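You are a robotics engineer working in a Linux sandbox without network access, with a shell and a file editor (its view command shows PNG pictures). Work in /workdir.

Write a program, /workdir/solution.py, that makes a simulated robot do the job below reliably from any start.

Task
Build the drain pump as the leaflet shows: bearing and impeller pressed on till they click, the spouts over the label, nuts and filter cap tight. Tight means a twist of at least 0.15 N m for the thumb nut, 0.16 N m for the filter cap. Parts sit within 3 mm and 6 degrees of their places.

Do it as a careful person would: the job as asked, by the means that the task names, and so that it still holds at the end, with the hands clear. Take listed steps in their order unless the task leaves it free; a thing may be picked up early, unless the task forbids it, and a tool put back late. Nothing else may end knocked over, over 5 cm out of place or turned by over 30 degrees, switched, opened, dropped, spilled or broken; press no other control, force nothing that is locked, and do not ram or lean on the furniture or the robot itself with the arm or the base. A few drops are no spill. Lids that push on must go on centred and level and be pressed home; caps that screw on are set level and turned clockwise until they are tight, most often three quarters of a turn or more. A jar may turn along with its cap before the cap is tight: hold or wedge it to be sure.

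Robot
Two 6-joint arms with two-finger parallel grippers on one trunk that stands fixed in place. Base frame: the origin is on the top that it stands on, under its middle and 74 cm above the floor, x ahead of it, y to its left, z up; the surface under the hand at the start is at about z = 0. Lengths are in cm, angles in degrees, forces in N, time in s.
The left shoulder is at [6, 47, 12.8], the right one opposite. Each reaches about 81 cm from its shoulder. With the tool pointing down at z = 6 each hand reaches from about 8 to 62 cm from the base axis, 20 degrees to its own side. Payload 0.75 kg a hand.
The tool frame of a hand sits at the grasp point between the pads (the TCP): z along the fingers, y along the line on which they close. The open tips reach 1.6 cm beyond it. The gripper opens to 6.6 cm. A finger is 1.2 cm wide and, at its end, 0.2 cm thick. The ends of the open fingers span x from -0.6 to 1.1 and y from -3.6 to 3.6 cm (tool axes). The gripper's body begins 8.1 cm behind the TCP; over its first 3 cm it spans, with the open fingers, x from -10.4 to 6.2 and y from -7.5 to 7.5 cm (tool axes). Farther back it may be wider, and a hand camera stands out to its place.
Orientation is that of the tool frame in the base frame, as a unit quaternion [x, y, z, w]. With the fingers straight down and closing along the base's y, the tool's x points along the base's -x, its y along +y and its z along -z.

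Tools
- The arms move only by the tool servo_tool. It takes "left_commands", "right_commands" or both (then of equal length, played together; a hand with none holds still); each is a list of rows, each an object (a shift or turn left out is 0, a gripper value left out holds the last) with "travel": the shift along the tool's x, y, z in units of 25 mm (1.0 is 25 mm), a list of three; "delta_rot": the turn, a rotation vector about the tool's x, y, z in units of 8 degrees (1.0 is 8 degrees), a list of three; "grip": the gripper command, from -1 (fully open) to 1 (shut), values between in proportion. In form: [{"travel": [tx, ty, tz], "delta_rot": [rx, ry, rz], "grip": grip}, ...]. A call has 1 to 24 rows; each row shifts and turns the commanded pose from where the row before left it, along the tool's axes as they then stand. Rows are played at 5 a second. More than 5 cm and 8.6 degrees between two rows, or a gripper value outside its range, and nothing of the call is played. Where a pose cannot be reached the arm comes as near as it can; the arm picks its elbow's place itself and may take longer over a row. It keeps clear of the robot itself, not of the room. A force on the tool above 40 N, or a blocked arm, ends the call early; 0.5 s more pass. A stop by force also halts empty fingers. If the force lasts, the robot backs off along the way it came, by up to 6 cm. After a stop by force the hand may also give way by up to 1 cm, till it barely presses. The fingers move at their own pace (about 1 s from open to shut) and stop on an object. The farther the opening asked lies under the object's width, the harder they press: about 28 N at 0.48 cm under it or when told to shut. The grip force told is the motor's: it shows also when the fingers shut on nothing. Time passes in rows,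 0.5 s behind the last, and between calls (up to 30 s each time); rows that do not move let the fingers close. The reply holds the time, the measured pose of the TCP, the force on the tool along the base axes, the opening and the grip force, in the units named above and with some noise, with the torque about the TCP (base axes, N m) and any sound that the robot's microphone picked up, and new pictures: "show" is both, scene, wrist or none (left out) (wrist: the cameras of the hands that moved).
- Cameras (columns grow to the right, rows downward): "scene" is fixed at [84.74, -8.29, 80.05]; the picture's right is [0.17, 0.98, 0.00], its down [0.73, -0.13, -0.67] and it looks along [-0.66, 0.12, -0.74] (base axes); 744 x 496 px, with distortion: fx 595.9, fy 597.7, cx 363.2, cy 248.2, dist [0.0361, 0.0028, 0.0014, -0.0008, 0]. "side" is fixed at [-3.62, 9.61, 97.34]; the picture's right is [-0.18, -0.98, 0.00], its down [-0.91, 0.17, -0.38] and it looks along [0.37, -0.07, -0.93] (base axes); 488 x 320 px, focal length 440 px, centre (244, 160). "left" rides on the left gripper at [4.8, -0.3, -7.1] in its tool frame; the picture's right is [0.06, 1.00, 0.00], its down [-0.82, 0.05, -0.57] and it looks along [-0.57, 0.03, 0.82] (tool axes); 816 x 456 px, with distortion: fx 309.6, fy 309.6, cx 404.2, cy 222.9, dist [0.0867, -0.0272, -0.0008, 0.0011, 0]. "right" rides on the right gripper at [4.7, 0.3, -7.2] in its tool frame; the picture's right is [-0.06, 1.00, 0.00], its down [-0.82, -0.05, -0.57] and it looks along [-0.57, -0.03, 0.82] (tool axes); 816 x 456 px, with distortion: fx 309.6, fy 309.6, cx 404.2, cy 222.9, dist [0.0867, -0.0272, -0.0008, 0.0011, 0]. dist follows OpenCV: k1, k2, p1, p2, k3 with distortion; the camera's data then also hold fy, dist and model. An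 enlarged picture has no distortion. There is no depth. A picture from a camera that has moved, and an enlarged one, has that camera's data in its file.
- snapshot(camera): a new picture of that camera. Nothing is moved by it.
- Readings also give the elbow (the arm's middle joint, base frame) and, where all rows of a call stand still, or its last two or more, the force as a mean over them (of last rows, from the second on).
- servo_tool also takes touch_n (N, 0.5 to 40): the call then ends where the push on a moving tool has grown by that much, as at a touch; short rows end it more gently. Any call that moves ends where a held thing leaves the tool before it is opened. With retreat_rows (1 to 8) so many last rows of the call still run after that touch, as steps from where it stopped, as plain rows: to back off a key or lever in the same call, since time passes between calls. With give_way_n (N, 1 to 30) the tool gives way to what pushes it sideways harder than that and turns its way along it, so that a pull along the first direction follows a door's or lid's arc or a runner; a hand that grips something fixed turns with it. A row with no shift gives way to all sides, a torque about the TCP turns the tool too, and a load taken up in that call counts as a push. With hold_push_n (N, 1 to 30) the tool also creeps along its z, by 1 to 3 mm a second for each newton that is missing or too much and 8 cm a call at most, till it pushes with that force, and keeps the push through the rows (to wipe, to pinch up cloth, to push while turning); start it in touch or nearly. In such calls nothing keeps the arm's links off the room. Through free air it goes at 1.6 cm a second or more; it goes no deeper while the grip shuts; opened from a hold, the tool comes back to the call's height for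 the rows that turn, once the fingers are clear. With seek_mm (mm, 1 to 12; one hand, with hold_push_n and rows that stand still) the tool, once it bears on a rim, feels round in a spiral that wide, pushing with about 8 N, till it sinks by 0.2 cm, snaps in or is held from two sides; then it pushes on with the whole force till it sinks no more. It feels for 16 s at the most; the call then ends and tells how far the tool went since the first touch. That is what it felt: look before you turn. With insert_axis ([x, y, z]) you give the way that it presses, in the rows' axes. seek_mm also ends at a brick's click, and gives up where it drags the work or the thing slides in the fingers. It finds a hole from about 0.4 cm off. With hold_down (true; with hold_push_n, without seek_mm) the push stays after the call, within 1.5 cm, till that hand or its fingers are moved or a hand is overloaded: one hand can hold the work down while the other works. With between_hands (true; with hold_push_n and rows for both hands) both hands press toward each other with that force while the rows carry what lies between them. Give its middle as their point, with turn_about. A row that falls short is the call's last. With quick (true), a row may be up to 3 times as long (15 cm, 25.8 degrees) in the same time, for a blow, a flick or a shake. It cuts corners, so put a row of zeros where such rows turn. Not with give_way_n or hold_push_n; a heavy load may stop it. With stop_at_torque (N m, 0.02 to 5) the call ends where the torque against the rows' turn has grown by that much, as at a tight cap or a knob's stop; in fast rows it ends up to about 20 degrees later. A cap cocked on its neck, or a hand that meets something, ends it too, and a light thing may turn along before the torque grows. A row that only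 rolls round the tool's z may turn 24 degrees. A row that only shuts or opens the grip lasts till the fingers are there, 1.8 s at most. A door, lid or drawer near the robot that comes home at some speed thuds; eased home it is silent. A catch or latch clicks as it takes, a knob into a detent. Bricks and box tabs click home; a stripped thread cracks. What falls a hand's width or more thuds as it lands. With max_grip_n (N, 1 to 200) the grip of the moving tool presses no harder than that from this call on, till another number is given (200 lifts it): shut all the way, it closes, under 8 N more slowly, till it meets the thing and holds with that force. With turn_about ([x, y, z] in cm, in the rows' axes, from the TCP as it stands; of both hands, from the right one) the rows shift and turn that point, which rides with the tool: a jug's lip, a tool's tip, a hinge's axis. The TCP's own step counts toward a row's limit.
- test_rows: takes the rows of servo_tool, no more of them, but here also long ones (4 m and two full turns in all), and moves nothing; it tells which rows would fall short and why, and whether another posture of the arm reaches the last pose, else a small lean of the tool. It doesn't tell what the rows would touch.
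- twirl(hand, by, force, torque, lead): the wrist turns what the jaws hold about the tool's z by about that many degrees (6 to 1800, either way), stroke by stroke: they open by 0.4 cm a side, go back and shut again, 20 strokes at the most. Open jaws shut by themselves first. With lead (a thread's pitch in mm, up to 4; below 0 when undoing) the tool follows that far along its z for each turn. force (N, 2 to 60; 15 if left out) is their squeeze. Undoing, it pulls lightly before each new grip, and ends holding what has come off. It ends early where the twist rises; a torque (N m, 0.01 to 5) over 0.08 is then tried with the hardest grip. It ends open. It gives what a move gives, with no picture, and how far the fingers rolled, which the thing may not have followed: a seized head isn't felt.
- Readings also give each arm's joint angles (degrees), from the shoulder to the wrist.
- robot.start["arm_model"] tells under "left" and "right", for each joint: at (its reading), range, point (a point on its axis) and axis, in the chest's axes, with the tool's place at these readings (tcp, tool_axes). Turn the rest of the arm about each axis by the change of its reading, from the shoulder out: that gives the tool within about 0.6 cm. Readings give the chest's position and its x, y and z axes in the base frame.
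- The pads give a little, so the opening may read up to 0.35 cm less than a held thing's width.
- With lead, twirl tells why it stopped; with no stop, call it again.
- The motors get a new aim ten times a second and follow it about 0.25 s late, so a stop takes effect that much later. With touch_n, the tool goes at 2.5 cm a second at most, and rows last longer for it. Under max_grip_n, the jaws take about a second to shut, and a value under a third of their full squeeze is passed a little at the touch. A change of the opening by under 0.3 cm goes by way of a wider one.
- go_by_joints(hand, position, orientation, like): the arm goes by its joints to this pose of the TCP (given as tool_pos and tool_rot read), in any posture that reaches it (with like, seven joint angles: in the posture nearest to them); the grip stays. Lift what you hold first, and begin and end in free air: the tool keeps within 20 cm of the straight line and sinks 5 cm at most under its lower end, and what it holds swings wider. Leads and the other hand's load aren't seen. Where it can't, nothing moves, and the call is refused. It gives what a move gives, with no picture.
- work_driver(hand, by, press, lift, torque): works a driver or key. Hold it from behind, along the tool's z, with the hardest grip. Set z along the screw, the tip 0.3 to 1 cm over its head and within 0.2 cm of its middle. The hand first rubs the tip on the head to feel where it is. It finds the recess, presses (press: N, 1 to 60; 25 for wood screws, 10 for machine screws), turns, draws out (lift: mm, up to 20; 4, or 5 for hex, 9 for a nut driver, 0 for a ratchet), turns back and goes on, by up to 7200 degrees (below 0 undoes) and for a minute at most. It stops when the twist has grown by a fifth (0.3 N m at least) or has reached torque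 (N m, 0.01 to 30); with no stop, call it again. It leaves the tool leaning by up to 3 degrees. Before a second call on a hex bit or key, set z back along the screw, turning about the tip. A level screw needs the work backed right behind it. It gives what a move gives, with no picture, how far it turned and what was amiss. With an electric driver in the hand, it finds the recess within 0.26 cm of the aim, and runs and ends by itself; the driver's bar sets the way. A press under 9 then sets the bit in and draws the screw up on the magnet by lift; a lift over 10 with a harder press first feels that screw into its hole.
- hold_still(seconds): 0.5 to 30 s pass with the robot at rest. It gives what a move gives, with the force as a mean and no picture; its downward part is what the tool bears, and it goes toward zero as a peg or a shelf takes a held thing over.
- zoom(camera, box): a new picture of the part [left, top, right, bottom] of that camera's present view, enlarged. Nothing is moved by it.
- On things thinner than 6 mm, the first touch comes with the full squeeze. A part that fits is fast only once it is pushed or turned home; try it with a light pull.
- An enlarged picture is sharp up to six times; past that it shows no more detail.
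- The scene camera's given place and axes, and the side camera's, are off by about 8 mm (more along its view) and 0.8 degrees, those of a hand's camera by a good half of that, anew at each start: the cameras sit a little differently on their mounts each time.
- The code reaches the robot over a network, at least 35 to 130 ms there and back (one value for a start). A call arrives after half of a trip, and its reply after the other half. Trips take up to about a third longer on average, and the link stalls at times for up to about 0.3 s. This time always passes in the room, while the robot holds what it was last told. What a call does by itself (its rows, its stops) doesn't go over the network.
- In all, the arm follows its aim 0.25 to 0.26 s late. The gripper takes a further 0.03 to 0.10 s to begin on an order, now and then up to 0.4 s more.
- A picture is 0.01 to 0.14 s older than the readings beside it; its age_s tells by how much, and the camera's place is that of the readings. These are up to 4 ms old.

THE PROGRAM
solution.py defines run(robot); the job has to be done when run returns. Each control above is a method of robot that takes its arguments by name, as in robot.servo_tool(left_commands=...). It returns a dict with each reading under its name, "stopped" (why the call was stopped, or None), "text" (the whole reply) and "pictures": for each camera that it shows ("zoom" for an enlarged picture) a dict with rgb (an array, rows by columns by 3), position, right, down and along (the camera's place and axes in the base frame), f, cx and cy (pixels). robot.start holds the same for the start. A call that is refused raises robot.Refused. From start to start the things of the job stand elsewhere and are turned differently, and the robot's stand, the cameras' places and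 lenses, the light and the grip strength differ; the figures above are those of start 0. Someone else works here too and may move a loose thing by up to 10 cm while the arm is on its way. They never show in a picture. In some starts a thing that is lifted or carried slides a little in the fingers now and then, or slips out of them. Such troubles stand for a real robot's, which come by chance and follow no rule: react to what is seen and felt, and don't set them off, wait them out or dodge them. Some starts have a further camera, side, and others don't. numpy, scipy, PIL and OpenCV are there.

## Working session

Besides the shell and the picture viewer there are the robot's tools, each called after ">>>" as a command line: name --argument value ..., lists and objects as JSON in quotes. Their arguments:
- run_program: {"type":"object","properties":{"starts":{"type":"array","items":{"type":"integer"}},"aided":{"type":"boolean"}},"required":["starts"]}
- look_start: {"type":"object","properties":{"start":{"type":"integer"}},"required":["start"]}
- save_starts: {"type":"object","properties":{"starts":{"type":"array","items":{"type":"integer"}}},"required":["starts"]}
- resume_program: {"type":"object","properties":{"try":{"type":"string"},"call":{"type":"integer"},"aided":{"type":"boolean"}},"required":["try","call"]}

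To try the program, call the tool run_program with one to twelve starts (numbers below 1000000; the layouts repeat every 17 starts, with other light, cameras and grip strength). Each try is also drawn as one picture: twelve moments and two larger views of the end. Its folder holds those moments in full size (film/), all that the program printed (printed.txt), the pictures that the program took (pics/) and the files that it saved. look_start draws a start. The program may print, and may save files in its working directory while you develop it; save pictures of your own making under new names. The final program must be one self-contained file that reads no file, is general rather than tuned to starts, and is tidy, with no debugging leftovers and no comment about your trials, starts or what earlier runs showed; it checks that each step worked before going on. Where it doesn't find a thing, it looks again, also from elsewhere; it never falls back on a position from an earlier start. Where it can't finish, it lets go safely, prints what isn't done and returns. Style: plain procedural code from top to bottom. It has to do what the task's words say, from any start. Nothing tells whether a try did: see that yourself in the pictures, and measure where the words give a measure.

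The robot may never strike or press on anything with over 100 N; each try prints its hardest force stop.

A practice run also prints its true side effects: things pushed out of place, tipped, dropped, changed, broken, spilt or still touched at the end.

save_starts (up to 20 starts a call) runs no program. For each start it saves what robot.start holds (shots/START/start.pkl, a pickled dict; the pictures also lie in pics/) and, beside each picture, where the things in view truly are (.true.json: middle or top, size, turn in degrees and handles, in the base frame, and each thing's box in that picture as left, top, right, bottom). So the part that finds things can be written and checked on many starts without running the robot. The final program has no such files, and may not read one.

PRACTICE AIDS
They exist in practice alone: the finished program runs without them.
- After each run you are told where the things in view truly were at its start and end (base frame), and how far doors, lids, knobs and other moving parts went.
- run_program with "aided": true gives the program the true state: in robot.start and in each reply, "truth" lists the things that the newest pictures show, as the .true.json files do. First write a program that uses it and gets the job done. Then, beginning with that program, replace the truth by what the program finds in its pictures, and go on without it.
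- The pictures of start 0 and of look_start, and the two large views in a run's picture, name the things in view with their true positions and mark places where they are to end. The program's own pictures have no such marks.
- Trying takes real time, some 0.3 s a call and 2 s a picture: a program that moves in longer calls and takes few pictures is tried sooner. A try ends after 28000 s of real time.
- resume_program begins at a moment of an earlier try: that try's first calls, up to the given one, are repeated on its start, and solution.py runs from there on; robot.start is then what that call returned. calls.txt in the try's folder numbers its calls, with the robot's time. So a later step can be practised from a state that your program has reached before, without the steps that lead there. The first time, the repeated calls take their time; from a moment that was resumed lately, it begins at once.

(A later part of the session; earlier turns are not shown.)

```bash
cd /workdir && cat src/e_arm.py src/f_see.py
```

```text
# ---------------------------------------------------------------- the arms

UPPER_ARM, ELBOW_KINK, FOREARM, HAND_LENGTH = 30.585, 11.227, 30.0, 19.97
JOINT_LOW = np.array([-170, -98, 24, -85, 12, -166])
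JOINT_HIGH = np.array([170, 66, 172, 85, 122, 166])
STICKING = np.array([0.3, 0.55, 0.33, 0.12, 0.05, 0.25])
DOWN = np.diag([-1.0, 1.0, -1.0, 1.0])


def call(job, tool, **arguments):
    """Calls a tool of the robot and keeps its readings and the sounds heard."""
    reply = getattr(job['robot'], tool)(**arguments)
    job['readings'].update({key: value for key, value in reply.items() if key != 'pictures'})
    job['heard'] += [word.strip(',;') for line in reply['text'].splitlines() if line.startswith('heard') for word in line.split()]
    return reply


def reading(arm, name):
    return arm['job']['readings'][f"{arm['name']}_{name}"]


def read_pose(arm):
    pose = shift(*reading(arm, 'tool_pos'))
    pose[:3, :3] = Rotation.from_quat(reading(arm, 'tool_rot')).as_matrix()
    return pose


def make_arm(job, name):
    """An arm's state; 'errors' holds its six joint offsets and the six errors of its camera's mount."""
    start = job['robot'].start
    picture = start['pictures'].get(name) or call(job, 'snapshot', camera=name)['pictures'][name]
    links = start['arm_model'][name]
    arm = {'job': job, 'name': name, 'sense': np.sign(links['axis'][0][2]), 'errors': np.zeros(12), 'lag': np.zeros(6),
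           'shoulder': np.add(start['chest position'], links['point'][1]), 'held': None, 'hold': None,
           'lens': {key: make_view(picture)[key] for key in ('f', 'centre', 'size')}}
    arm['mount'] = inverse(read_pose(arm)) @ camera_pose(picture)
    return arm


def chain(arm, joints):
    """The tool's pose at these joint angles, and a point on and the direction of each joint's axis."""
    sense = arm['sense']
    links = [('z', sense, 0, 0), ('y', 1, ELBOW_KINK, UPPER_ARM), ('y', 1, -ELBOW_KINK, FOREARM),
             ('z', sense, 0, 0), ('y', 1, 0, 0), ('z', sense, 0, HAND_LENGTH)]
    pose, axes = shift(*arm['shoulder']), []
    for (axis, sign, zero, length), angle in zip(links, joints):
        axes.append((pose[:3, 3], sign * pose[:3, 'xyz'.index(axis)]))
        pose = pose @ turn(axis, sign * angle + zero) @ shift(z=length)
    return pose, axes


def solve_joints(arm, pose):
    """The joint angles for a pose; beyond its reach the arm is left straight."""
    wrist = pose[:3, 3] - HAND_LENGTH * pose[:3, 2] - arm['shoulder']
    bend = np.arccos(np.clip((wrist @ wrist - UPPER_ARM ** 2 - FOREARM ** 2) / (2 * UPPER_ARM * FOREARM), -1, 1))
    lean = (np.arctan2(np.hypot(*wrist[:2]), wrist[2])
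            - np.arctan2(FOREARM * np.sin(bend), UPPER_ARM + FOREARM * np.cos(bend)))
    rest = (turn('z', heading(wrist)) @ turn('y', np.degrees(lean + bend)))[:3, :3].T @ pose[:3, :3]
    return np.array([arm['sense'] * heading(wrist), np.degrees(lean) - ELBOW_KINK, np.degrees(bend) + ELBOW_KINK,
                     arm['sense'] * heading(rest[:, 2]), np.degrees(np.arccos(np.clip(rest[2, 2], -1, 1))),
                     arm['sense'] * heading([-rest[2, 0], rest[2, 1]])])


def joints_of(arm):
    """The true joint angles: the readings with the calibrated offsets."""
    return solve_joints(arm, read_pose(arm)) + arm['errors'][:6]


def tool_pose(arm):
    return chain(arm, joints_of(arm))[0]


def reaches(arm, pose):
    true = solve_joints(arm, pose)
    read = true - arm['errors'][:6]
    return bool(true[2] >= JOINT_LOW[2] and np.all(read >= JOINT_LOW) and np.all(read <= JOINT_HIGH))


def grip_for(gap):
    return float(np.clip(1 - gap / 3.3, -1, 1))


def servo(arm, rows, **options):
    return call(arm['job'], 'servo_tool', **{arm['name'] + '_commands': rows}, **options)


def play(arm, aims, gap=None, rest=0, **options):
    """Plays the steps between successive joint aims as rows; gives the last reply."""
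    poses = [chain(arm, aim - arm['errors'][:6])[0] for aim in aims]
    rows = []
    for before, after in zip(poses, poses[1:]):
        step = step_between(np.eye(4), inverse(before) @ after)
        pieces = int(max(np.linalg.norm(step[:3]) / 4.9, np.degrees(np.linalg.norm(step[3:])) / 8.5)) + 1
        rows += [{'travel': (step[:3] / pieces / 2.5).tolist(), 'delta_rot': (np.degrees(step[3:]) / pieces / 8).tolist()}
                 for _ in range(pieces)]
    rows += [{} for _ in range(rest)]
    if gap is not None:
        rows[0]['grip'] = grip_for(gap)
    for first in range(0, len(rows), 24):
        reply = servo(arm, rows[first:first + 24], **options)
        if reply['stopped']:
            break
    return reply


def drive(arm, path, pressing=False, **options):
    """Moves through the joint angles, aiming past each by what the joint's friction holds back."""
    last, lag = joints_of(arm), arm['lag']
    aims = [last + lag]
    for joints in path:
        lag = np.clip(lag + 12 * (joints - last), -STICKING, STICKING)
        aims.append(joints + lag)
        last = joints
    reply = play(arm, aims, **options)
    arm['lag'] = 0 * lag if reply['stopped'] else aims[-1] - joints_of(arm) if pressing else lag
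    return reply


def path_through(arm, poses, pace, joints):
    """Joint angles along straight lines through the poses, at most pace (cm) apart and slowing toward each."""
    path = []
    for pose in poses:
        start, goal = chain(arm, joints)[0], solve_joints(arm, pose)
        swing = max(np.abs(goal - joints).max(), np.degrees(np.linalg.norm(step_between(start, pose)[3:])))
        count = int(np.ceil(max(np.linalg.norm(pose[:3, 3] - start[:3, 3]) / pace, swing / 7.5, 1)))
        for share in np.r_[np.arange(1, count), count - 0.3, count] / count:
            between = chain(arm, joints + share * (goal - joints))[0]
            between[:3, 3] = start[:3, 3] + share * (pose[:3, 3] - start[:3, 3])
            straight, rounded = solve_joints(arm, between), joints + share * (goal - joints)
            path.append(straight if reaches(arm, between) and np.abs(straight - rounded).max() < 40 else rounded)
        joints = goal
    return path


def move(arm, *poses, pace=3.0, **options):
    return drive(arm, path_through(arm, poses, pace, joints_of(arm)), **options)


def settle(arm, pose, within=0.3, tries=3):
    """Repeats a move in free air until the soft joints have come near enough."""
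    for _ in range(tries):
        miss = step_between(tool_pose(arm), pose)
        if np.linalg.norm(miss[:3]) < within and np.degrees(np.linalg.norm(miss[3:])) < 3 * within:
            return
        drive(arm, [solve_joints(arm, pose)], rest=1)


def lowered(arm, joints, point, height):
    """The joint angles after the shoulder alone has brought a point of the tool to a height."""
    joints = joints.copy()
    for _ in range(3):
        pose, axes = chain(arm, joints)
        place = apply(pose, point)
        joints[1] += np.degrees((height - place[2]) / np.cross(axes[1][1], place - axes[1][0])[2])
    return joints


def trim(arm, point, target, within, tries=4):
    """Turns waist and elbow, the finest joints, until lowering the shoulder would land a point of the tool on the target."""
    for attempt in range(tries + 1):
        joints = joints_of(arm)
        landings = [apply(chain(arm, lowered(arm, joints + change, point, target[2]))[0], point)[:2]
                    for change in (np.zeros(6), np.eye(6)[0], np.eye(6)[2])]
        miss = target[:2] - landings[0]
        if np.linalg.norm(miss) < within * (1 + attempt / 6) or attempt == tries:
            return np.linalg.norm(miss)
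        slopes = np.c_[landings[1] - landings[0], landings[2] - landings[0]]
        change = np.linalg.solve(slopes, miss)
        change[np.abs(change) * np.linalg.norm(slopes, axis=0) < 0.6 * within] = 0
        joints[[0, 2]] += np.clip(0.85 * change, -2, 2)
        drive(arm, [joints], rest=1)


def set_gap(arm, gap, **options):
    """Opens or shuts the fingers; gives the opening that they came to."""
    servo(arm, [{'grip': grip_for(gap)}], **options)
    return reading(arm, 'finger_gap')


# ---------------------------------------------------------------- measuring parts and calibrating the arms on them

BOARD_TOP = 0.9
BOARD_EDGE = 19.5
ARM_ERRORS = np.r_[1.5, 0.7, 0.7, 3.5, 2.5, 3.0, [0.5] * 3, np.radians([0.45] * 3)]


def eye_of(arm, read_joints):
    """The camera's true pose, and the twist (point, turn, shift) that each of the arm's errors gives it."""
    tool, axes = chain(arm, read_joints + arm['errors'][:6])
    eye = tool @ nudged(arm['mount'], arm['errors'][6:])
    twists = [(point, np.radians(axis), np.zeros(3)) for point, axis in axes]
    twists += [(eye[:3, 3], np.zeros(3), axis) for axis in tool[:3, :3].T]
    twists += [(eye[:3, 3], axis, np.zeros(3)) for axis in tool[:3, :3].T]
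    return tool, eye, np.array(twists)


def error_slopes(twists, place):
    """How a thing seen at this place moves with each of the arm's errors."""
    return np.c_[np.cross(twists[:, 1], place - twists[:, 0]) + twists[:, 2], twists[:, 1]].T


def make_part(job, kind, pose, doubt):
    part = {'job': job, 'kind': kind, 'model': MODELS[kind], 'seat': None}
    move_mark(part, pose, doubt)
    return part


def move_mark(part, pose, doubt):
    """Starts a new landmark for a part that has been found, or may have moved, within doubt (cm) of a pose."""
    part['mark'] = {'kind': part['kind'], 'pose': pose, 'doubt': doubt, 'column': None}


def pose_of(part):
    return part['mark']['pose'] if part['seat'] is None else pose_of(part['job']['motor']) @ part['seat']


def adjust(job):
    """Finds the arms' errors and the landmarks' poses that agree best with all sightings."""
    arms, marks = job['arms'], job['marks']
    size = 24 + 6 * len(marks)
    for round_ in range(5):
        normal, pull = np.zeros((size, size)), np.zeros(size)
        terms = [(np.arange(12) + 12 * k, np.eye(12), arm['errors'], np.diag(ARM_ERRORS ** -2.0), np.inf)
                 for k, arm in enumerate(arms)]
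        for mark in marks:
            pose, columns = mark['pose'], np.arange(6) + mark['column']
            terms.append((columns, np.eye(6), np.zeros(6), np.linalg.inv(spread(30, 30, 60, 60)), np.inf))
            if mark['kind'] != 'ring' and pose[0, 3] > BOARD_EDGE:
                miss = np.r_[pose[2, 3] - BOARD_TOP, np.cross(UP, pose[:3, 2])[:2]]
                terms.append((columns[2:5], np.eye(3), miss, np.diag([300.0, 1e5, 1e5]), 4.0 if round_ else 400.0))
        for arm, joints, mark, seen, information in job['sightings']:
            tool, eye, twists = eye_of(arm, joints)
            slopes, axes = error_slopes(twists, (eye @ seen)[:3, 3]), np.kron(np.eye(2), eye[:3, :3])
            columns = np.arange(12) + 12 * (arm is arms[1])
            if mark is None:
                columns, slopes, miss = columns[6:], slopes[:, 6:], step_between(tool, eye @ seen)
            else:
                columns, slopes = np.r_[columns, np.arange(6) + mark['column']], np.c_[slopes, -np.eye(6)]
                miss = step_between(mark['pose'], eye @ seen)
            terms.append((columns, slopes, miss, axes @ information @ axes.T, 12.0 if round_ else 1000.0))
        for columns, slopes, miss, information, tolerance in terms:
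            weighted = slopes.T @ information / (1 + miss @ information @ miss / tolerance)
            normal[np.ix_(columns, columns)] += weighted @ slopes
            pull[columns] -= weighted @ miss
        step = np.linalg.solve(normal, pull)
        for k, arm in enumerate(arms):
            arm['errors'] = arm['errors'] + step[12 * k:12 * k + 12]
        for mark in marks:
            mark['pose'] = nudged(mark['pose'], step[mark['column']:mark['column'] + 6])
    job['covariance'] = np.linalg.inv(normal)


def note_sighting(arm, view, mark, fit):
    """Adds a fit of a landmark (or, with no mark, of the arm's own fingers) to the sightings."""
    job = arm['job']
    if mark is not None and mark['column'] is None:
        mark['column'], mark['pose'] = 24 + 6 * len(job['marks']), fit['pose']
        job['marks'].append(mark)
    ray = fit['pose'][:3, 3] - view['pose'][:3, 3]
    large = mark is None or mark['kind'] in ('motor', 'housing')
    noise = spread(0.03, 0.03, 0.25, 0.2) if large else spread(0.04, 0.04, 1, 1)
    noise[:3, :3] += (0.006 if large else 0.015) ** 2 * np.outer(ray, ray)
    information = np.linalg.inv(np.linalg.inv(fit['information'] + 1e-3 * np.eye(6)) + noise)
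    axes = np.kron(np.eye(2), view['pose'][:3, :3])
    job['sightings'].append((arm, view['joints'], mark, inverse(view['pose']) @ fit['pose'], axes.T @ information @ axes))
    adjust(job)


def doubt_about(arm, mark):
    """Covariance of where the arm's camera will find a landmark."""
    job = arm['job']
    slopes = error_slopes(eye_of(arm, joints_of(arm) - arm['errors'][:6])[2], mark['pose'][:3, 3])
    columns = np.arange(12) + 12 * (arm is job['arms'][1])
    own = spread(0.15, 0.15, 0.7, 0.7)
    if mark['column'] is None:
        level = mark['pose'][0, 3] > BOARD_EDGE + 1.5
        own = spread(mark['doubt'], 0.15 if level else 0.5, 0.7 if level else 8, 3 + 3 * mark['doubt'])
    else:
        columns, slopes = np.r_[columns, np.arange(6) + mark['column']], np.c_[slopes, -np.eye(6)]
    return own + slopes @ job['covariance'][np.ix_(columns, columns)] @ slopes.T


def hand_view(arm, picture):
    """A picture of the hand's camera, with the calibrated pose of the camera and the fingers as a screen."""
    view = make_view(picture)
    view['joints'] = solve_joints(arm, view['pose'] @ inverse(arm['mount']))
    view['tool'], view['pose'], _ = eye_of(arm, view['joints'])
    view['screens'] = [(finger_screen(reading(arm, 'finger_gap')), view['tool'])]
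    return view


def close_up(arm, points, margin):
    """An enlarged picture of the points with a margin (cm) round them."""
    lens = arm['lens'] | {'pose': tool_pose(arm) @ nudged(arm['mount'], arm['errors'][6:])}
    pixels = np.clip(project(lens, points), 0, lens['size'])
    border = margin * lens['f'] / np.linalg.norm(points.mean(axis=0) - lens['pose'][:3, 3])
    low, high = np.maximum(pixels.min(axis=0) - border, 0), np.minimum(pixels.max(axis=0) + border, lens['size'])
    half = lens['size'] * np.clip(((high - low) / lens['size']).max(), 1 / 5, 0.9) / 2
    middle = np.clip((low + high) / 2, half, lens['size'] - half)
    frame = [int(round(value)) for value in (*(middle - half), *(middle + half))]
    return hand_view(arm, call(arm['job'], 'zoom', camera=arm['name'], box=frame)['pictures']['zoom'])


def calibrate_fingers(arm):
    """Finds the camera's place on the hand from where it shows the fingers."""
    found = 0
    for gap in (2.4, 5.5):
        model = finger_outline(set_gap(arm, gap))
        view = close_up(arm, apply(tool_pose(arm), [TIP + (0, 3.6, 0), TIP - (0, 3.6, 0)]), 1.8)
        view['screens'] = []
        fit = search(model, [view['tool'] @ shift(z=z) for z in (0, -0.6, 0.6)], spread(0.6, 0.6, 0.6, 0.6), view, 1.6)
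        trace('fingers', view, [(model, fit['pose'])], fit)
        if fit['score'] > 0.6:
            note_sighting(arm, view, None, fit)
            found += 1
    return found


def screens_near(job, part):
    """The models and poses of the other things that may hide some of a part."""
    screens = [(arm['held']['model'], tool_pose(arm) @ arm['hold']) for arm in job['arms'] if arm['held']]
    return screens + [(other['model'], pose_of(other)) for other in resting_parts(job)
                      if other is not part and np.linalg.norm(pose_of(other)[:2, 3] - pose_of(part)[:2, 3]) < 14]


def resting_parts(job):
    return [part for part in job['parts'] if all(arm['held'] is not part for arm in job['arms'])]


def nearest_twin(kind, pose, reference):
    """Of the poses in which a part looks the same, the one turned least from the reference."""
    angle = heading(pose[:3, :3].T @ reference[:3, 0])
    return pose @ turn('z', angle - (wrapped(angle, SYMMETRY[kind]) if SYMMETRY[kind] else 0))


def look(arm, part, view=None):
    """Measures a part from where the hand stands; tells whether it was found near where it was expected."""
    mark, model = part['mark'], part['model']
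    covariance = doubt_about(arm, mark)
    slack = float(np.clip(2.5 * np.sqrt(np.linalg.eigvalsh(covariance[:3, :3])[-1]), 0.6, 5))
    view = view or close_up(arm, apply(mark['pose'], model['points']), 0.7 * slack + 0.3)
    spins = [0]
    if mark['column'] is None and SYMMETRY[part['kind']] and mark['doubt'] > 0.5:
        spins = [0, -5, 5, -10, 10] if SYMMETRY[part['kind']] == 360 else np.arange(0, SYMMETRY[part['kind']], 10)
    guesses = [mark['pose'] @ turn('z', spin) for spin in spins]
    lean = np.degrees(np.sqrt(covariance[3, 3] + covariance[4, 4]))
    if lean > 3:
        guesses += [nudged(guess, np.radians([0, 0, 0, x, y, 0])) for guess in guesses[:3]
                    for x, y in ((5, 0), (-5, 0), (0, 5), (0, -5))]
    fit = search(model, guesses, covariance, view, slack, screens_near(arm['job'], part))
    trace(part['kind'], view, [(model, fit['pose'])], fit, mark['pose'])
    if fit['score'] < 0.42 or fit['count'] < 60:
        return False
    fit['pose'] = nearest_twin(part['kind'], fit['pose'], mark['pose'])
    if mark['column'] is not None and np.linalg.norm(fit['pose'][:3, 3] - mark['pose'][:3, 3]) > slack:
        move_mark(part, fit['pose'], 0.3)
    note_sighting(arm, view, part['mark'], fit)
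    return True


def look_at_held(arm, view=None, slack=0.5):
    """Measures how the part sits in the fingers; tells whether it was found there."""
    model = arm['held']['model']
    view = view or close_up(arm, apply(tool_pose(arm) @ arm['hold'], model['points']), 0.6)
    expected = view['tool'] @ arm['hold']
    guesses = [view['tool'] @ shift(*TIP) @ turn('y', angle) @ shift(*-TIP) @ arm['hold'] for angle in (0, -5, 5)]
    fit = search(model, guesses, spread(0.3, 0.3, 4, 4), view, slack)
    trace('held ' + arm['held']['kind'], view, [(model, fit['pose'])], fit, expected)
    if fit['score'] < 0.4 or fit['count'] < 40:
        return False
    arm['hold'] = inverse(view['tool']) @ fit['pose']
    return True


def look_at_fitted(arm, part, seat):
    """Measures a part on the pump near its seat; gives its pose in the seat's frame, or None."""
    motor, kind = arm['job']['motor'], part['kind']
    expected = pose_of(motor) @ seat
    view = close_up(arm, apply(expected, part['model']['points']), 1.3)
    spins = np.arange(0, SYMMETRY[kind], 15) if 0 < SYMMETRY[kind] < 360 else [0]
    guesses = [expected @ shift(z=rise) @ turn('z', spin) for rise in (0, 0.6, 1.4) for spin in spins]
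    fit = search(part['model'], guesses, spread(0.06, 0.6, 2, 6), view, 0.7, screens_near(arm['job'], part))
    trace('fitted ' + kind, view, [(part['model'], fit['pose'])], fit, expected)
    return inverse(expected) @ fit['pose'] if fit['score'] > 0.42 and fit['count'] > 25 else None
```

```bash
cd /workdir && cat src/g_room.py src/h_hand.py src/i_fit.py src/trace.py
```

```text
# ---------------------------------------------------------------- keeping clear of things

TRUNK = np.array([(5.5 * np.cos(a), 5.5 * np.sin(a), z) for a in np.radians(np.arange(-90, 91, 15)) for z in range(0, 46, 2)])
LEAFLET_FOOT, LEAFLET_FACE = np.array([48.0, 0.0, BOARD_TOP]), unit([-1, 0, 0.73])
HAND_BODY = [box((2, 6.8), (-2, 2), (-10, -5.8)), box((-4, 3.2), (-8, 8), (-10.8, -7.4)),
             box((-11, -3), (-2.8, 2.8), (-14.2, -8.6)), box((-4.6, 4.6), (-4.6, 4.6), (-25, -10))]


def hand_blocks(gap, model=None, hold=None):
    """Convex blocks round the hand and the part that it holds, in the tool frame."""
    blocks = HAND_BODY + [block(finger_corners(gap, side, 0) + finger_corners(gap, side, 6.3)) for side in (-1, 1)]
    blocks.append(box((-2.9, 2.4), (-gap / 2 - 3.2, gap / 2 + 3.2), (-8, -4.5)))
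    if model is not None:
        blocks.append(box(*np.c_[model['points'].min(axis=0), model['points'].max(axis=0)], hold))
    return blocks


def obstacles(job, *spared):
    """Points on the trunk and on all resting parts but the spared ones."""
    parts = [part for part in resting_parts(job) if all(part is not other for other in spared)]
    return np.vstack([TRUNK] + [apply(pose_of(part), part['model']['points'][::3]) for part in parts])


def clearance(blocks, pose, points):
    """About how far the blocks stay from the points and from the leaflet."""
    local = apply(inverse(pose), points[np.linalg.norm(points - pose[:3, 3], axis=1) < 28])
    corners = apply(pose, np.vstack([piece['corners'] for piece in blocks]))
    return min(((corners - LEAFLET_FOOT) @ LEAFLET_FACE).min() + 1.0,
               *((local @ piece['planes'][:, :3].T + piece['planes'][:, 3]).max(axis=1).min(initial=9) for piece in blocks))


def lowest(blocks, pose):
    return apply(pose, np.vstack([piece['corners'] for piece in blocks]))[:, 2].min()


def strain(arm, pose, blocks, points, floor=BOARD_TOP):
    """How awkward a pose of the tool is; infinite where it can't be taken."""
    if not reaches(arm, pose) or lowest(blocks, pose) < floor - 0.25:
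        return np.inf
    room, joints = clearance(blocks, pose, points), solve_joints(arm, pose)
    if room < 0.05:
        return np.inf
    return (1 / min(room + 0.3, 2.0) + (joints[5] / 150) ** 2 + (joints[3] / 70) ** 2 + (max(45 - joints[2], 0) / 15) ** 2
            + (max(30 - joints[4], 0) / 15) ** 2)


def within_reach(arm, pose):
    """The pose drawn toward the middle of the arm's range until the arm reaches it."""
    outward = (pose[:3, 3] - arm['shoulder']) * (1, 1, 0)
    for distance in np.arange(0, 16, 0.5) * np.sign(38 - np.linalg.norm(outward)):
        if reaches(arm, shift(*unit(outward) * distance) @ pose):
            return shift(*unit(outward) * distance) @ pose
    return pose


def travel(arm, goal, **options):
    """Goes up, across and down to a pose, as high as the things on the way call for."""
    start, points = tool_pose(arm), obstacles(arm['job'])
    gap = max(reading(arm, 'finger_gap'), options.get('gap', 0))
    blocks = hand_blocks(gap, arm['held'] and arm['held']['model'], arm['hold'])
    for height in np.arange(5, 27, 1.0):
        up, over = (within_reach(arm, shift(z=max(height - pose[2, 3], 0)) @ pose) for pose in (start, goal))
        crossing = [chain(arm, joints)[0] for joints in path_through(arm, [over], 1.5, solve_joints(arm, up))]
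        wanted = min(1.2, *(clearance(blocks, pose, TRUNK) - 0.3 for pose in (up, over)))
        if all(lowest(blocks, pose) > BOARD_TOP + 2.2 and clearance(blocks, pose, points) > wanted for pose in crossing):
            break
    stops = [pose for pose, end in ((up, start), (over, goal)) if np.linalg.norm(pose[:3, 3] - end[:3, 3]) > 0.3]
    return move(arm, *stops, within_reach(arm, goal), rest=1, **options)


def park(arm):
    """Takes the hand to its own side, clear of the work and of the other hand."""
    if abs(tool_pose(arm)[1, 3]) < 38 or tool_pose(arm)[2, 3] < 15:
        travel(arm, shift(32, np.copysign(44, arm['shoulder'][1]), 22) @ DOWN)


# ---------------------------------------------------------------- picking parts up and putting them down

ANY_TURN = range(0, 360, 15)


def make_grip(height, depth, width, opening, turns=ANY_TURN):
    """The fingers meet a part at a height on its axis, where it is so wide, and reach past that by depth."""
    return {'height': height, 'depth': depth, 'width': width, 'opening': opening, 'turns': turns}


GRIPS = {'motor': make_grip(5.1, 0.35, 5.4, 6.6, range(30, 360, 60)),
         'rotor': make_grip(5.6, 0.4, 0.6, 2.5),
         'bearing': make_grip(0.8, 0.3, 2.75, 4.2),
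         'impeller': make_grip(1.0, 0.4, 1.55, 3.2, range(45, 360, 90)),
         'ring': make_grip(0.25, 0.35, 6.2, 6.6),
         'housing': make_grip(6.5, 0.5, 5.0, 6.6, [side + extra for side in (90, 270) for extra in range(-30, 31, 15)]),
         'nut': make_grip(1.0, 0.35, 2.18, 3.8),
         'filter': make_grip(4.5, 0.4, 0.48, 2.5, (0, 180)),
         'cap': make_grip(1.8, 0.5, 5.8, 6.6)}


def grasp_pose(grip, spin, lean):
    """The tool's pose in the part's frame."""
    return shift(z=grip['height']) @ turn('z', spin) @ DOWN @ turn('y', lean) @ shift(-TIP[0], 0, grip['depth'] - TIP[2])


def height_over(arm, pose):
    return tool_pose(arm)[2, 3] - pose[2, 3]


def thread_in(arm, point, mouth, goal):
    """Lines a point of the tool up with a narrow place, the mouth, and goes through it toward the goal (both tool poses)."""
    move(arm, shift(z=0.6) @ mouth, pace=1.2, rest=1)
    settle(arm, shift(z=0.6) @ mouth)
    target = apply(mouth, point)
    miss = trim(arm, point, target, 0.07)
    tell(arm, 'trimmed %.2f %s' % (miss, target))
    path = [lowered(arm, joints_of(arm), point, target[2] + rise) for rise in (0.2, -0.1, -0.3)]
    drive(arm, path + path_through(arm, [goal], 0.5, path[-1]), rest=1)


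def descend(arm, goal):
    """Goes straight to a pose and corrects what the joints' friction leaves over, unless something is in the way."""
    move(arm, goal, pace=1.0, rest=1)
    if height_over(arm, goal) < 0.6:
        settle(arm, goal, 0.2, 2)


def holds(arm, width):
    return width - 0.42 < reading(arm, 'finger_gap') < width + 0.2 and reading(arm, 'finger_gap') > 0.15


def pick_up(arm, part, grip, grasp):
    """Takes a part and lifts it; tells whether it is in the fingers."""
    travel(arm, pose_of(part) @ grasp @ shift(z=-4), gap=grip['opening'])
    if not look(arm, part):
        return False
    goal = pose_of(part) @ grasp
    if grip['opening'] - grip['width'] < 1:
        top = part['model']['points'][:, 2].max() - grip['height'] + grip['depth']
        thread_in(arm, TIP, goal @ shift(z=-top), goal)
    else:
        move(arm, goal @ shift(z=-2), pace=1.5)
        descend(arm, goal)
    tell(arm, 'down %s' % apply(goal, TIP)); truth(arm['job'], part['kind'])
    set_gap(arm, 0); tell(arm, 'shut')
    if not holds(arm, grip['width']):
        return False
    arm['held'], arm['hold'] = part, inverse(tool_pose(arm)) @ pose_of(part)
    arm['hold'][1, 3] -= apply(arm['hold'], (0, 0, grip['height']))[1]
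    move(arm, shift(z=3) @ tool_pose(arm), pace=1.5)
    return look_at_held(arm)


# ---------------------------------------------------------------- fitting parts to the pump

# The height of each part over the motor's foot where it first meets the pump, and where it comes to rest.
HEIGHTS = {'rotor': (4.59, 0.6), 'bearing': (6.8, 4.25), 'impeller': (6.8, 5.5), 'ring': (5.4, 4.59),
           'housing': (6.2, 4.56), 'nut': (9.3, 8.65), 'filter': (12.15, 8.1), 'cap': (12.15, 11.3)}
TIGHT = 0.22


def insert(arm, site):
    """Lowers the held part onto its site and presses it home; tells whether it got there."""
    job, kind = arm['job'], arm['held']['kind']
    motor, (entry, seat) = job['motor'], HEIGHTS[kind]
    points, blocks = obstacles(job), hand_blocks(min(GRIPS[kind]['width'] + 0.7, 6.6))

    def at(height, spin):
        return pose_of(motor) @ site @ shift(z=height) @ turn('z', spin) @ inverse(arm['hold'])

    spin = min([0] if kind == 'housing' else ANY_TURN, key=lambda spin: strain(arm, at(seat + 0.3, spin), blocks, points))
    travel(arm, at(entry + 2, spin))
    for _ in range(3):
        move_mark(motor, pose_of(motor), 0.3)
        if not look(arm, motor) or not look_at_held(arm):
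            return False
        thread_in(arm, arm['hold'][:3, 3], at(entry, spin), at(entry - 1.1, spin)); tell(arm, 'entered %.2f' % height_over(arm, at(entry, spin)))
        if height_over(arm, at(entry, spin)) > -0.4:
            servo(arm, [{}] * 3, seek_mm=3, hold_push_n=5)
            arm['lag'] = np.zeros(6); tell(arm, 'sought %.2f' % height_over(arm, at(entry, spin)))
        if height_over(arm, at(entry, spin)) < -0.4:
            move(arm, shift(z=-height_over(arm, at(seat - 0.6, spin))) @ tool_pose(arm), pace=0.6, rest=1, pressing=True)
            tell(arm, 'seated %.2f' % height_over(arm, at(seat, spin)))
            drive(arm, [joints_of(arm)])
            return True
        move(arm, at(entry + 1.5, spin), pace=1, rest=1)
    return False


def let_go(arm, rise=3.0):
    set_gap(arm, reading(arm, 'finger_gap') + 0.8)
    arm['held'] = None
    move(arm, tool_pose(arm) @ shift(z=-rise), pace=1.2)


def rolls(angle, count, gap=None):
    rows = [{'delta_rot': [0, 0, angle / count / 8]} for _ in range(count)]
    return rows if gap is None else [rows[0] | {'grip': grip_for(gap)}] + rows[1:]


def straddle(arm, site, height, spins, gap):
    """Brings the open fingers down round a nut or the cap, with the wrist's axis on the thread's."""
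    motor = arm['job']['motor']
    poses = [pose_of(motor) @ site @ shift(z=height + TIP[2]) @ turn('z', spin) @ DOWN for spin in spins]
    goal = min(poses, key=lambda pose: abs(solve_joints(arm, pose)[5] + 50 * arm['sense']))
    move(arm, shift(z=2.4) @ goal, gap=gap)
    move(arm, goal, pace=1.0, rest=1)
    settle(arm, goal, 0.2, 2); tell(arm, 'straddle %s' % apply(goal, TIP))


def pressed_turn(arm, angle, push):
    """Turns clockwise while pressing the pump onto the board; tells whether the twist rose to tight."""
    set_gap(arm, 0)
    reply = servo(arm, rolls(angle, int(angle / 7.5)), hold_push_n=push, stop_at_torque=TIGHT, show='wrist')
    tell(arm, 'pressed turn'); truth(arm['job'], 'motor', 'nut', 'cap')
    return 'torque' in (reply['stopped'] or '')


# ---- dev only
import pickle, os, time as _time
np.set_printoptions(precision=2, suppress=True, linewidth=220)
_T = {'n': 0, 'job': None, 'calls': 0, 't0': _time.time()}
_NAMES = {'pump motor': 'motor', 'magnet rotor': 'rotor', 'brass bearing': 'bearing', 'impeller': 'impeller', 'seal ring': 'ring', 'pump housing': 'housing', 'thumb nut': 'nut', 'fluff filter': 'filter', 'filter cap': 'cap'}
_DEG = np.array([1, 1, 1, 57.3, 57.3, 57.3])
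def truth_pose(t):
    n = _NAMES[t['name']]
    return shift(t['centre'][0], t['centre'][1], max(t['foot_top_z'][0], 0.5)) @ turn('z', t['yaw']) @ shift(y={'motor': -1.1, 'housing': 0.1}.get(n, 0))
def log(*a):
    print('[%d %.0fs]' % (_T['calls'], _T['job']['readings'].get('time_s', 0) if _T['job'] else 0), *[('%.2f' % x if isinstance(x, float) else x) for x in a], flush=True)
def trace(name, view, items, fit=None, expected=None):
    _T['n'] += 1
    text = '%03d %s' % (_T['n'], name)
    if fit: text += ' s=%.2f n=%d' % (fit['score'], fit['count'])
    log(' #' + text, *((fit['pose'][:3, 3], 'tilt %.1f' % tilt(fit['pose'])) if fit else ()), *(('d', step_between(expected, fit['pose']) * _DEG) if expected is not None else ()))
    os.makedirs('tr', exist_ok=True)
    pts = []
    for k, (m, p) in enumerate(items):
        pts.append(project(view, apply(p, visible_edges(m, p, view, view['screens'])[0])))
    ok, jpg = cv2.imencode('.jpg', view['image'].astype('uint8'), [cv2.IMWRITE_JPEG_QUALITY, 96, cv2.IMWRITE_JPEG_SAMPLING_FACTOR, cv2.IMWRITE_JPEG_SAMPLING_FACTOR_444])
    with open('trace.pkl', 'ab') as f:
        pickle.dump({'n': _T['n'], 'text': text, 'name': name, 'jpg': jpg, 'pts': pts, 'poses': [p for m, p in items], 'expected': expected, 'fit': fit,
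                     'gap': _T.get('gap'), 'view': {k: v for k, v in view.items() if k not in ('image', 'fields', 'screens', 'arm', 'colours')}}, f)
_call0, _hand_view0 = call, hand_view
def hand_view(arm, picture):
    _T['gap'] = reading(arm, 'finger_gap')
    return _hand_view0(arm, picture)
def call(job, tool, **a):
    _T['job'] = job; _T['calls'] += 1
    r = _call0(job, tool, **a)
    extra = [l for l in r['text'].split('\n') if not l.startswith(('left_', 'right_', 'time_s', 'chest', 'left joints', 'right joints', 'stops so far')) and 'times; it has' not in l and l != r['stopped']]
    if extra or r['stopped']: log('   !', tool, r['stopped'], extra)
    return r
def tell(arm, text=''):
    p = tool_pose(arm); h = p @ arm['hold'] if arm['held'] else p @ shift(*TIP) @ DOWN
    log('  ', text, arm['name'], h[:3, 3], 'axis', h[:2, 2] * 57.3, 'gap', reading(arm, 'finger_gap'), 'gf', reading(arm, 'gripper_force'), 'F', reading(arm, 'force'), 'T', reading(arm, 'wrist_torque'), 'q', joints_of(arm).round(1))
def truth(job, *kinds):
    for t in job['readings'].get('truth', []):
        if _NAMES.get(t['name']) in kinds: log('   TRUTH', t['name'], t['centre'], t['yaw'], t['tilt'], t['foot_top_z'])
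def checkpoint(job, name):
    robot = job.pop('robot')
    with open('ck_%s_%d.pkl' % (name, _T['calls']), 'wb') as f: pickle.dump((job, _T['calls'], _T['n']), f)
    job['robot'] = robot
    log('CHECKPOINT', name, 'real %.0f cpu %.0f' % (_time.time() - _T['t0'], _time.process_time()))
def watch(job, name, place, *kinds):
    for cam in ('scene',):
        pic = job['scene'] if 'scene' in job else job.setdefault('scene', {k: v for k, v in make_view(job['robot'].start['pictures'][cam]).items() if k != 'image'})
        x, y = project(pic, np.asarray(place)); x = np.clip(x, 63, pic['size'][0] - 63); y = np.clip(y, 43, pic['size'][1] - 43)
        trace(name, make_view(call(job, 'zoom', camera=cam, box=[int(x - 62), int(y - 42), int(x + 62), int(y + 42)])['pictures']['zoom']), [])
    truth(job, *kinds)
def restore(robot, path):
    job, _T['calls'], _T['n'] = pickle.load(open(path, 'rb'))
    job['robot'] = robot; _T['job'] = job
    return job
```

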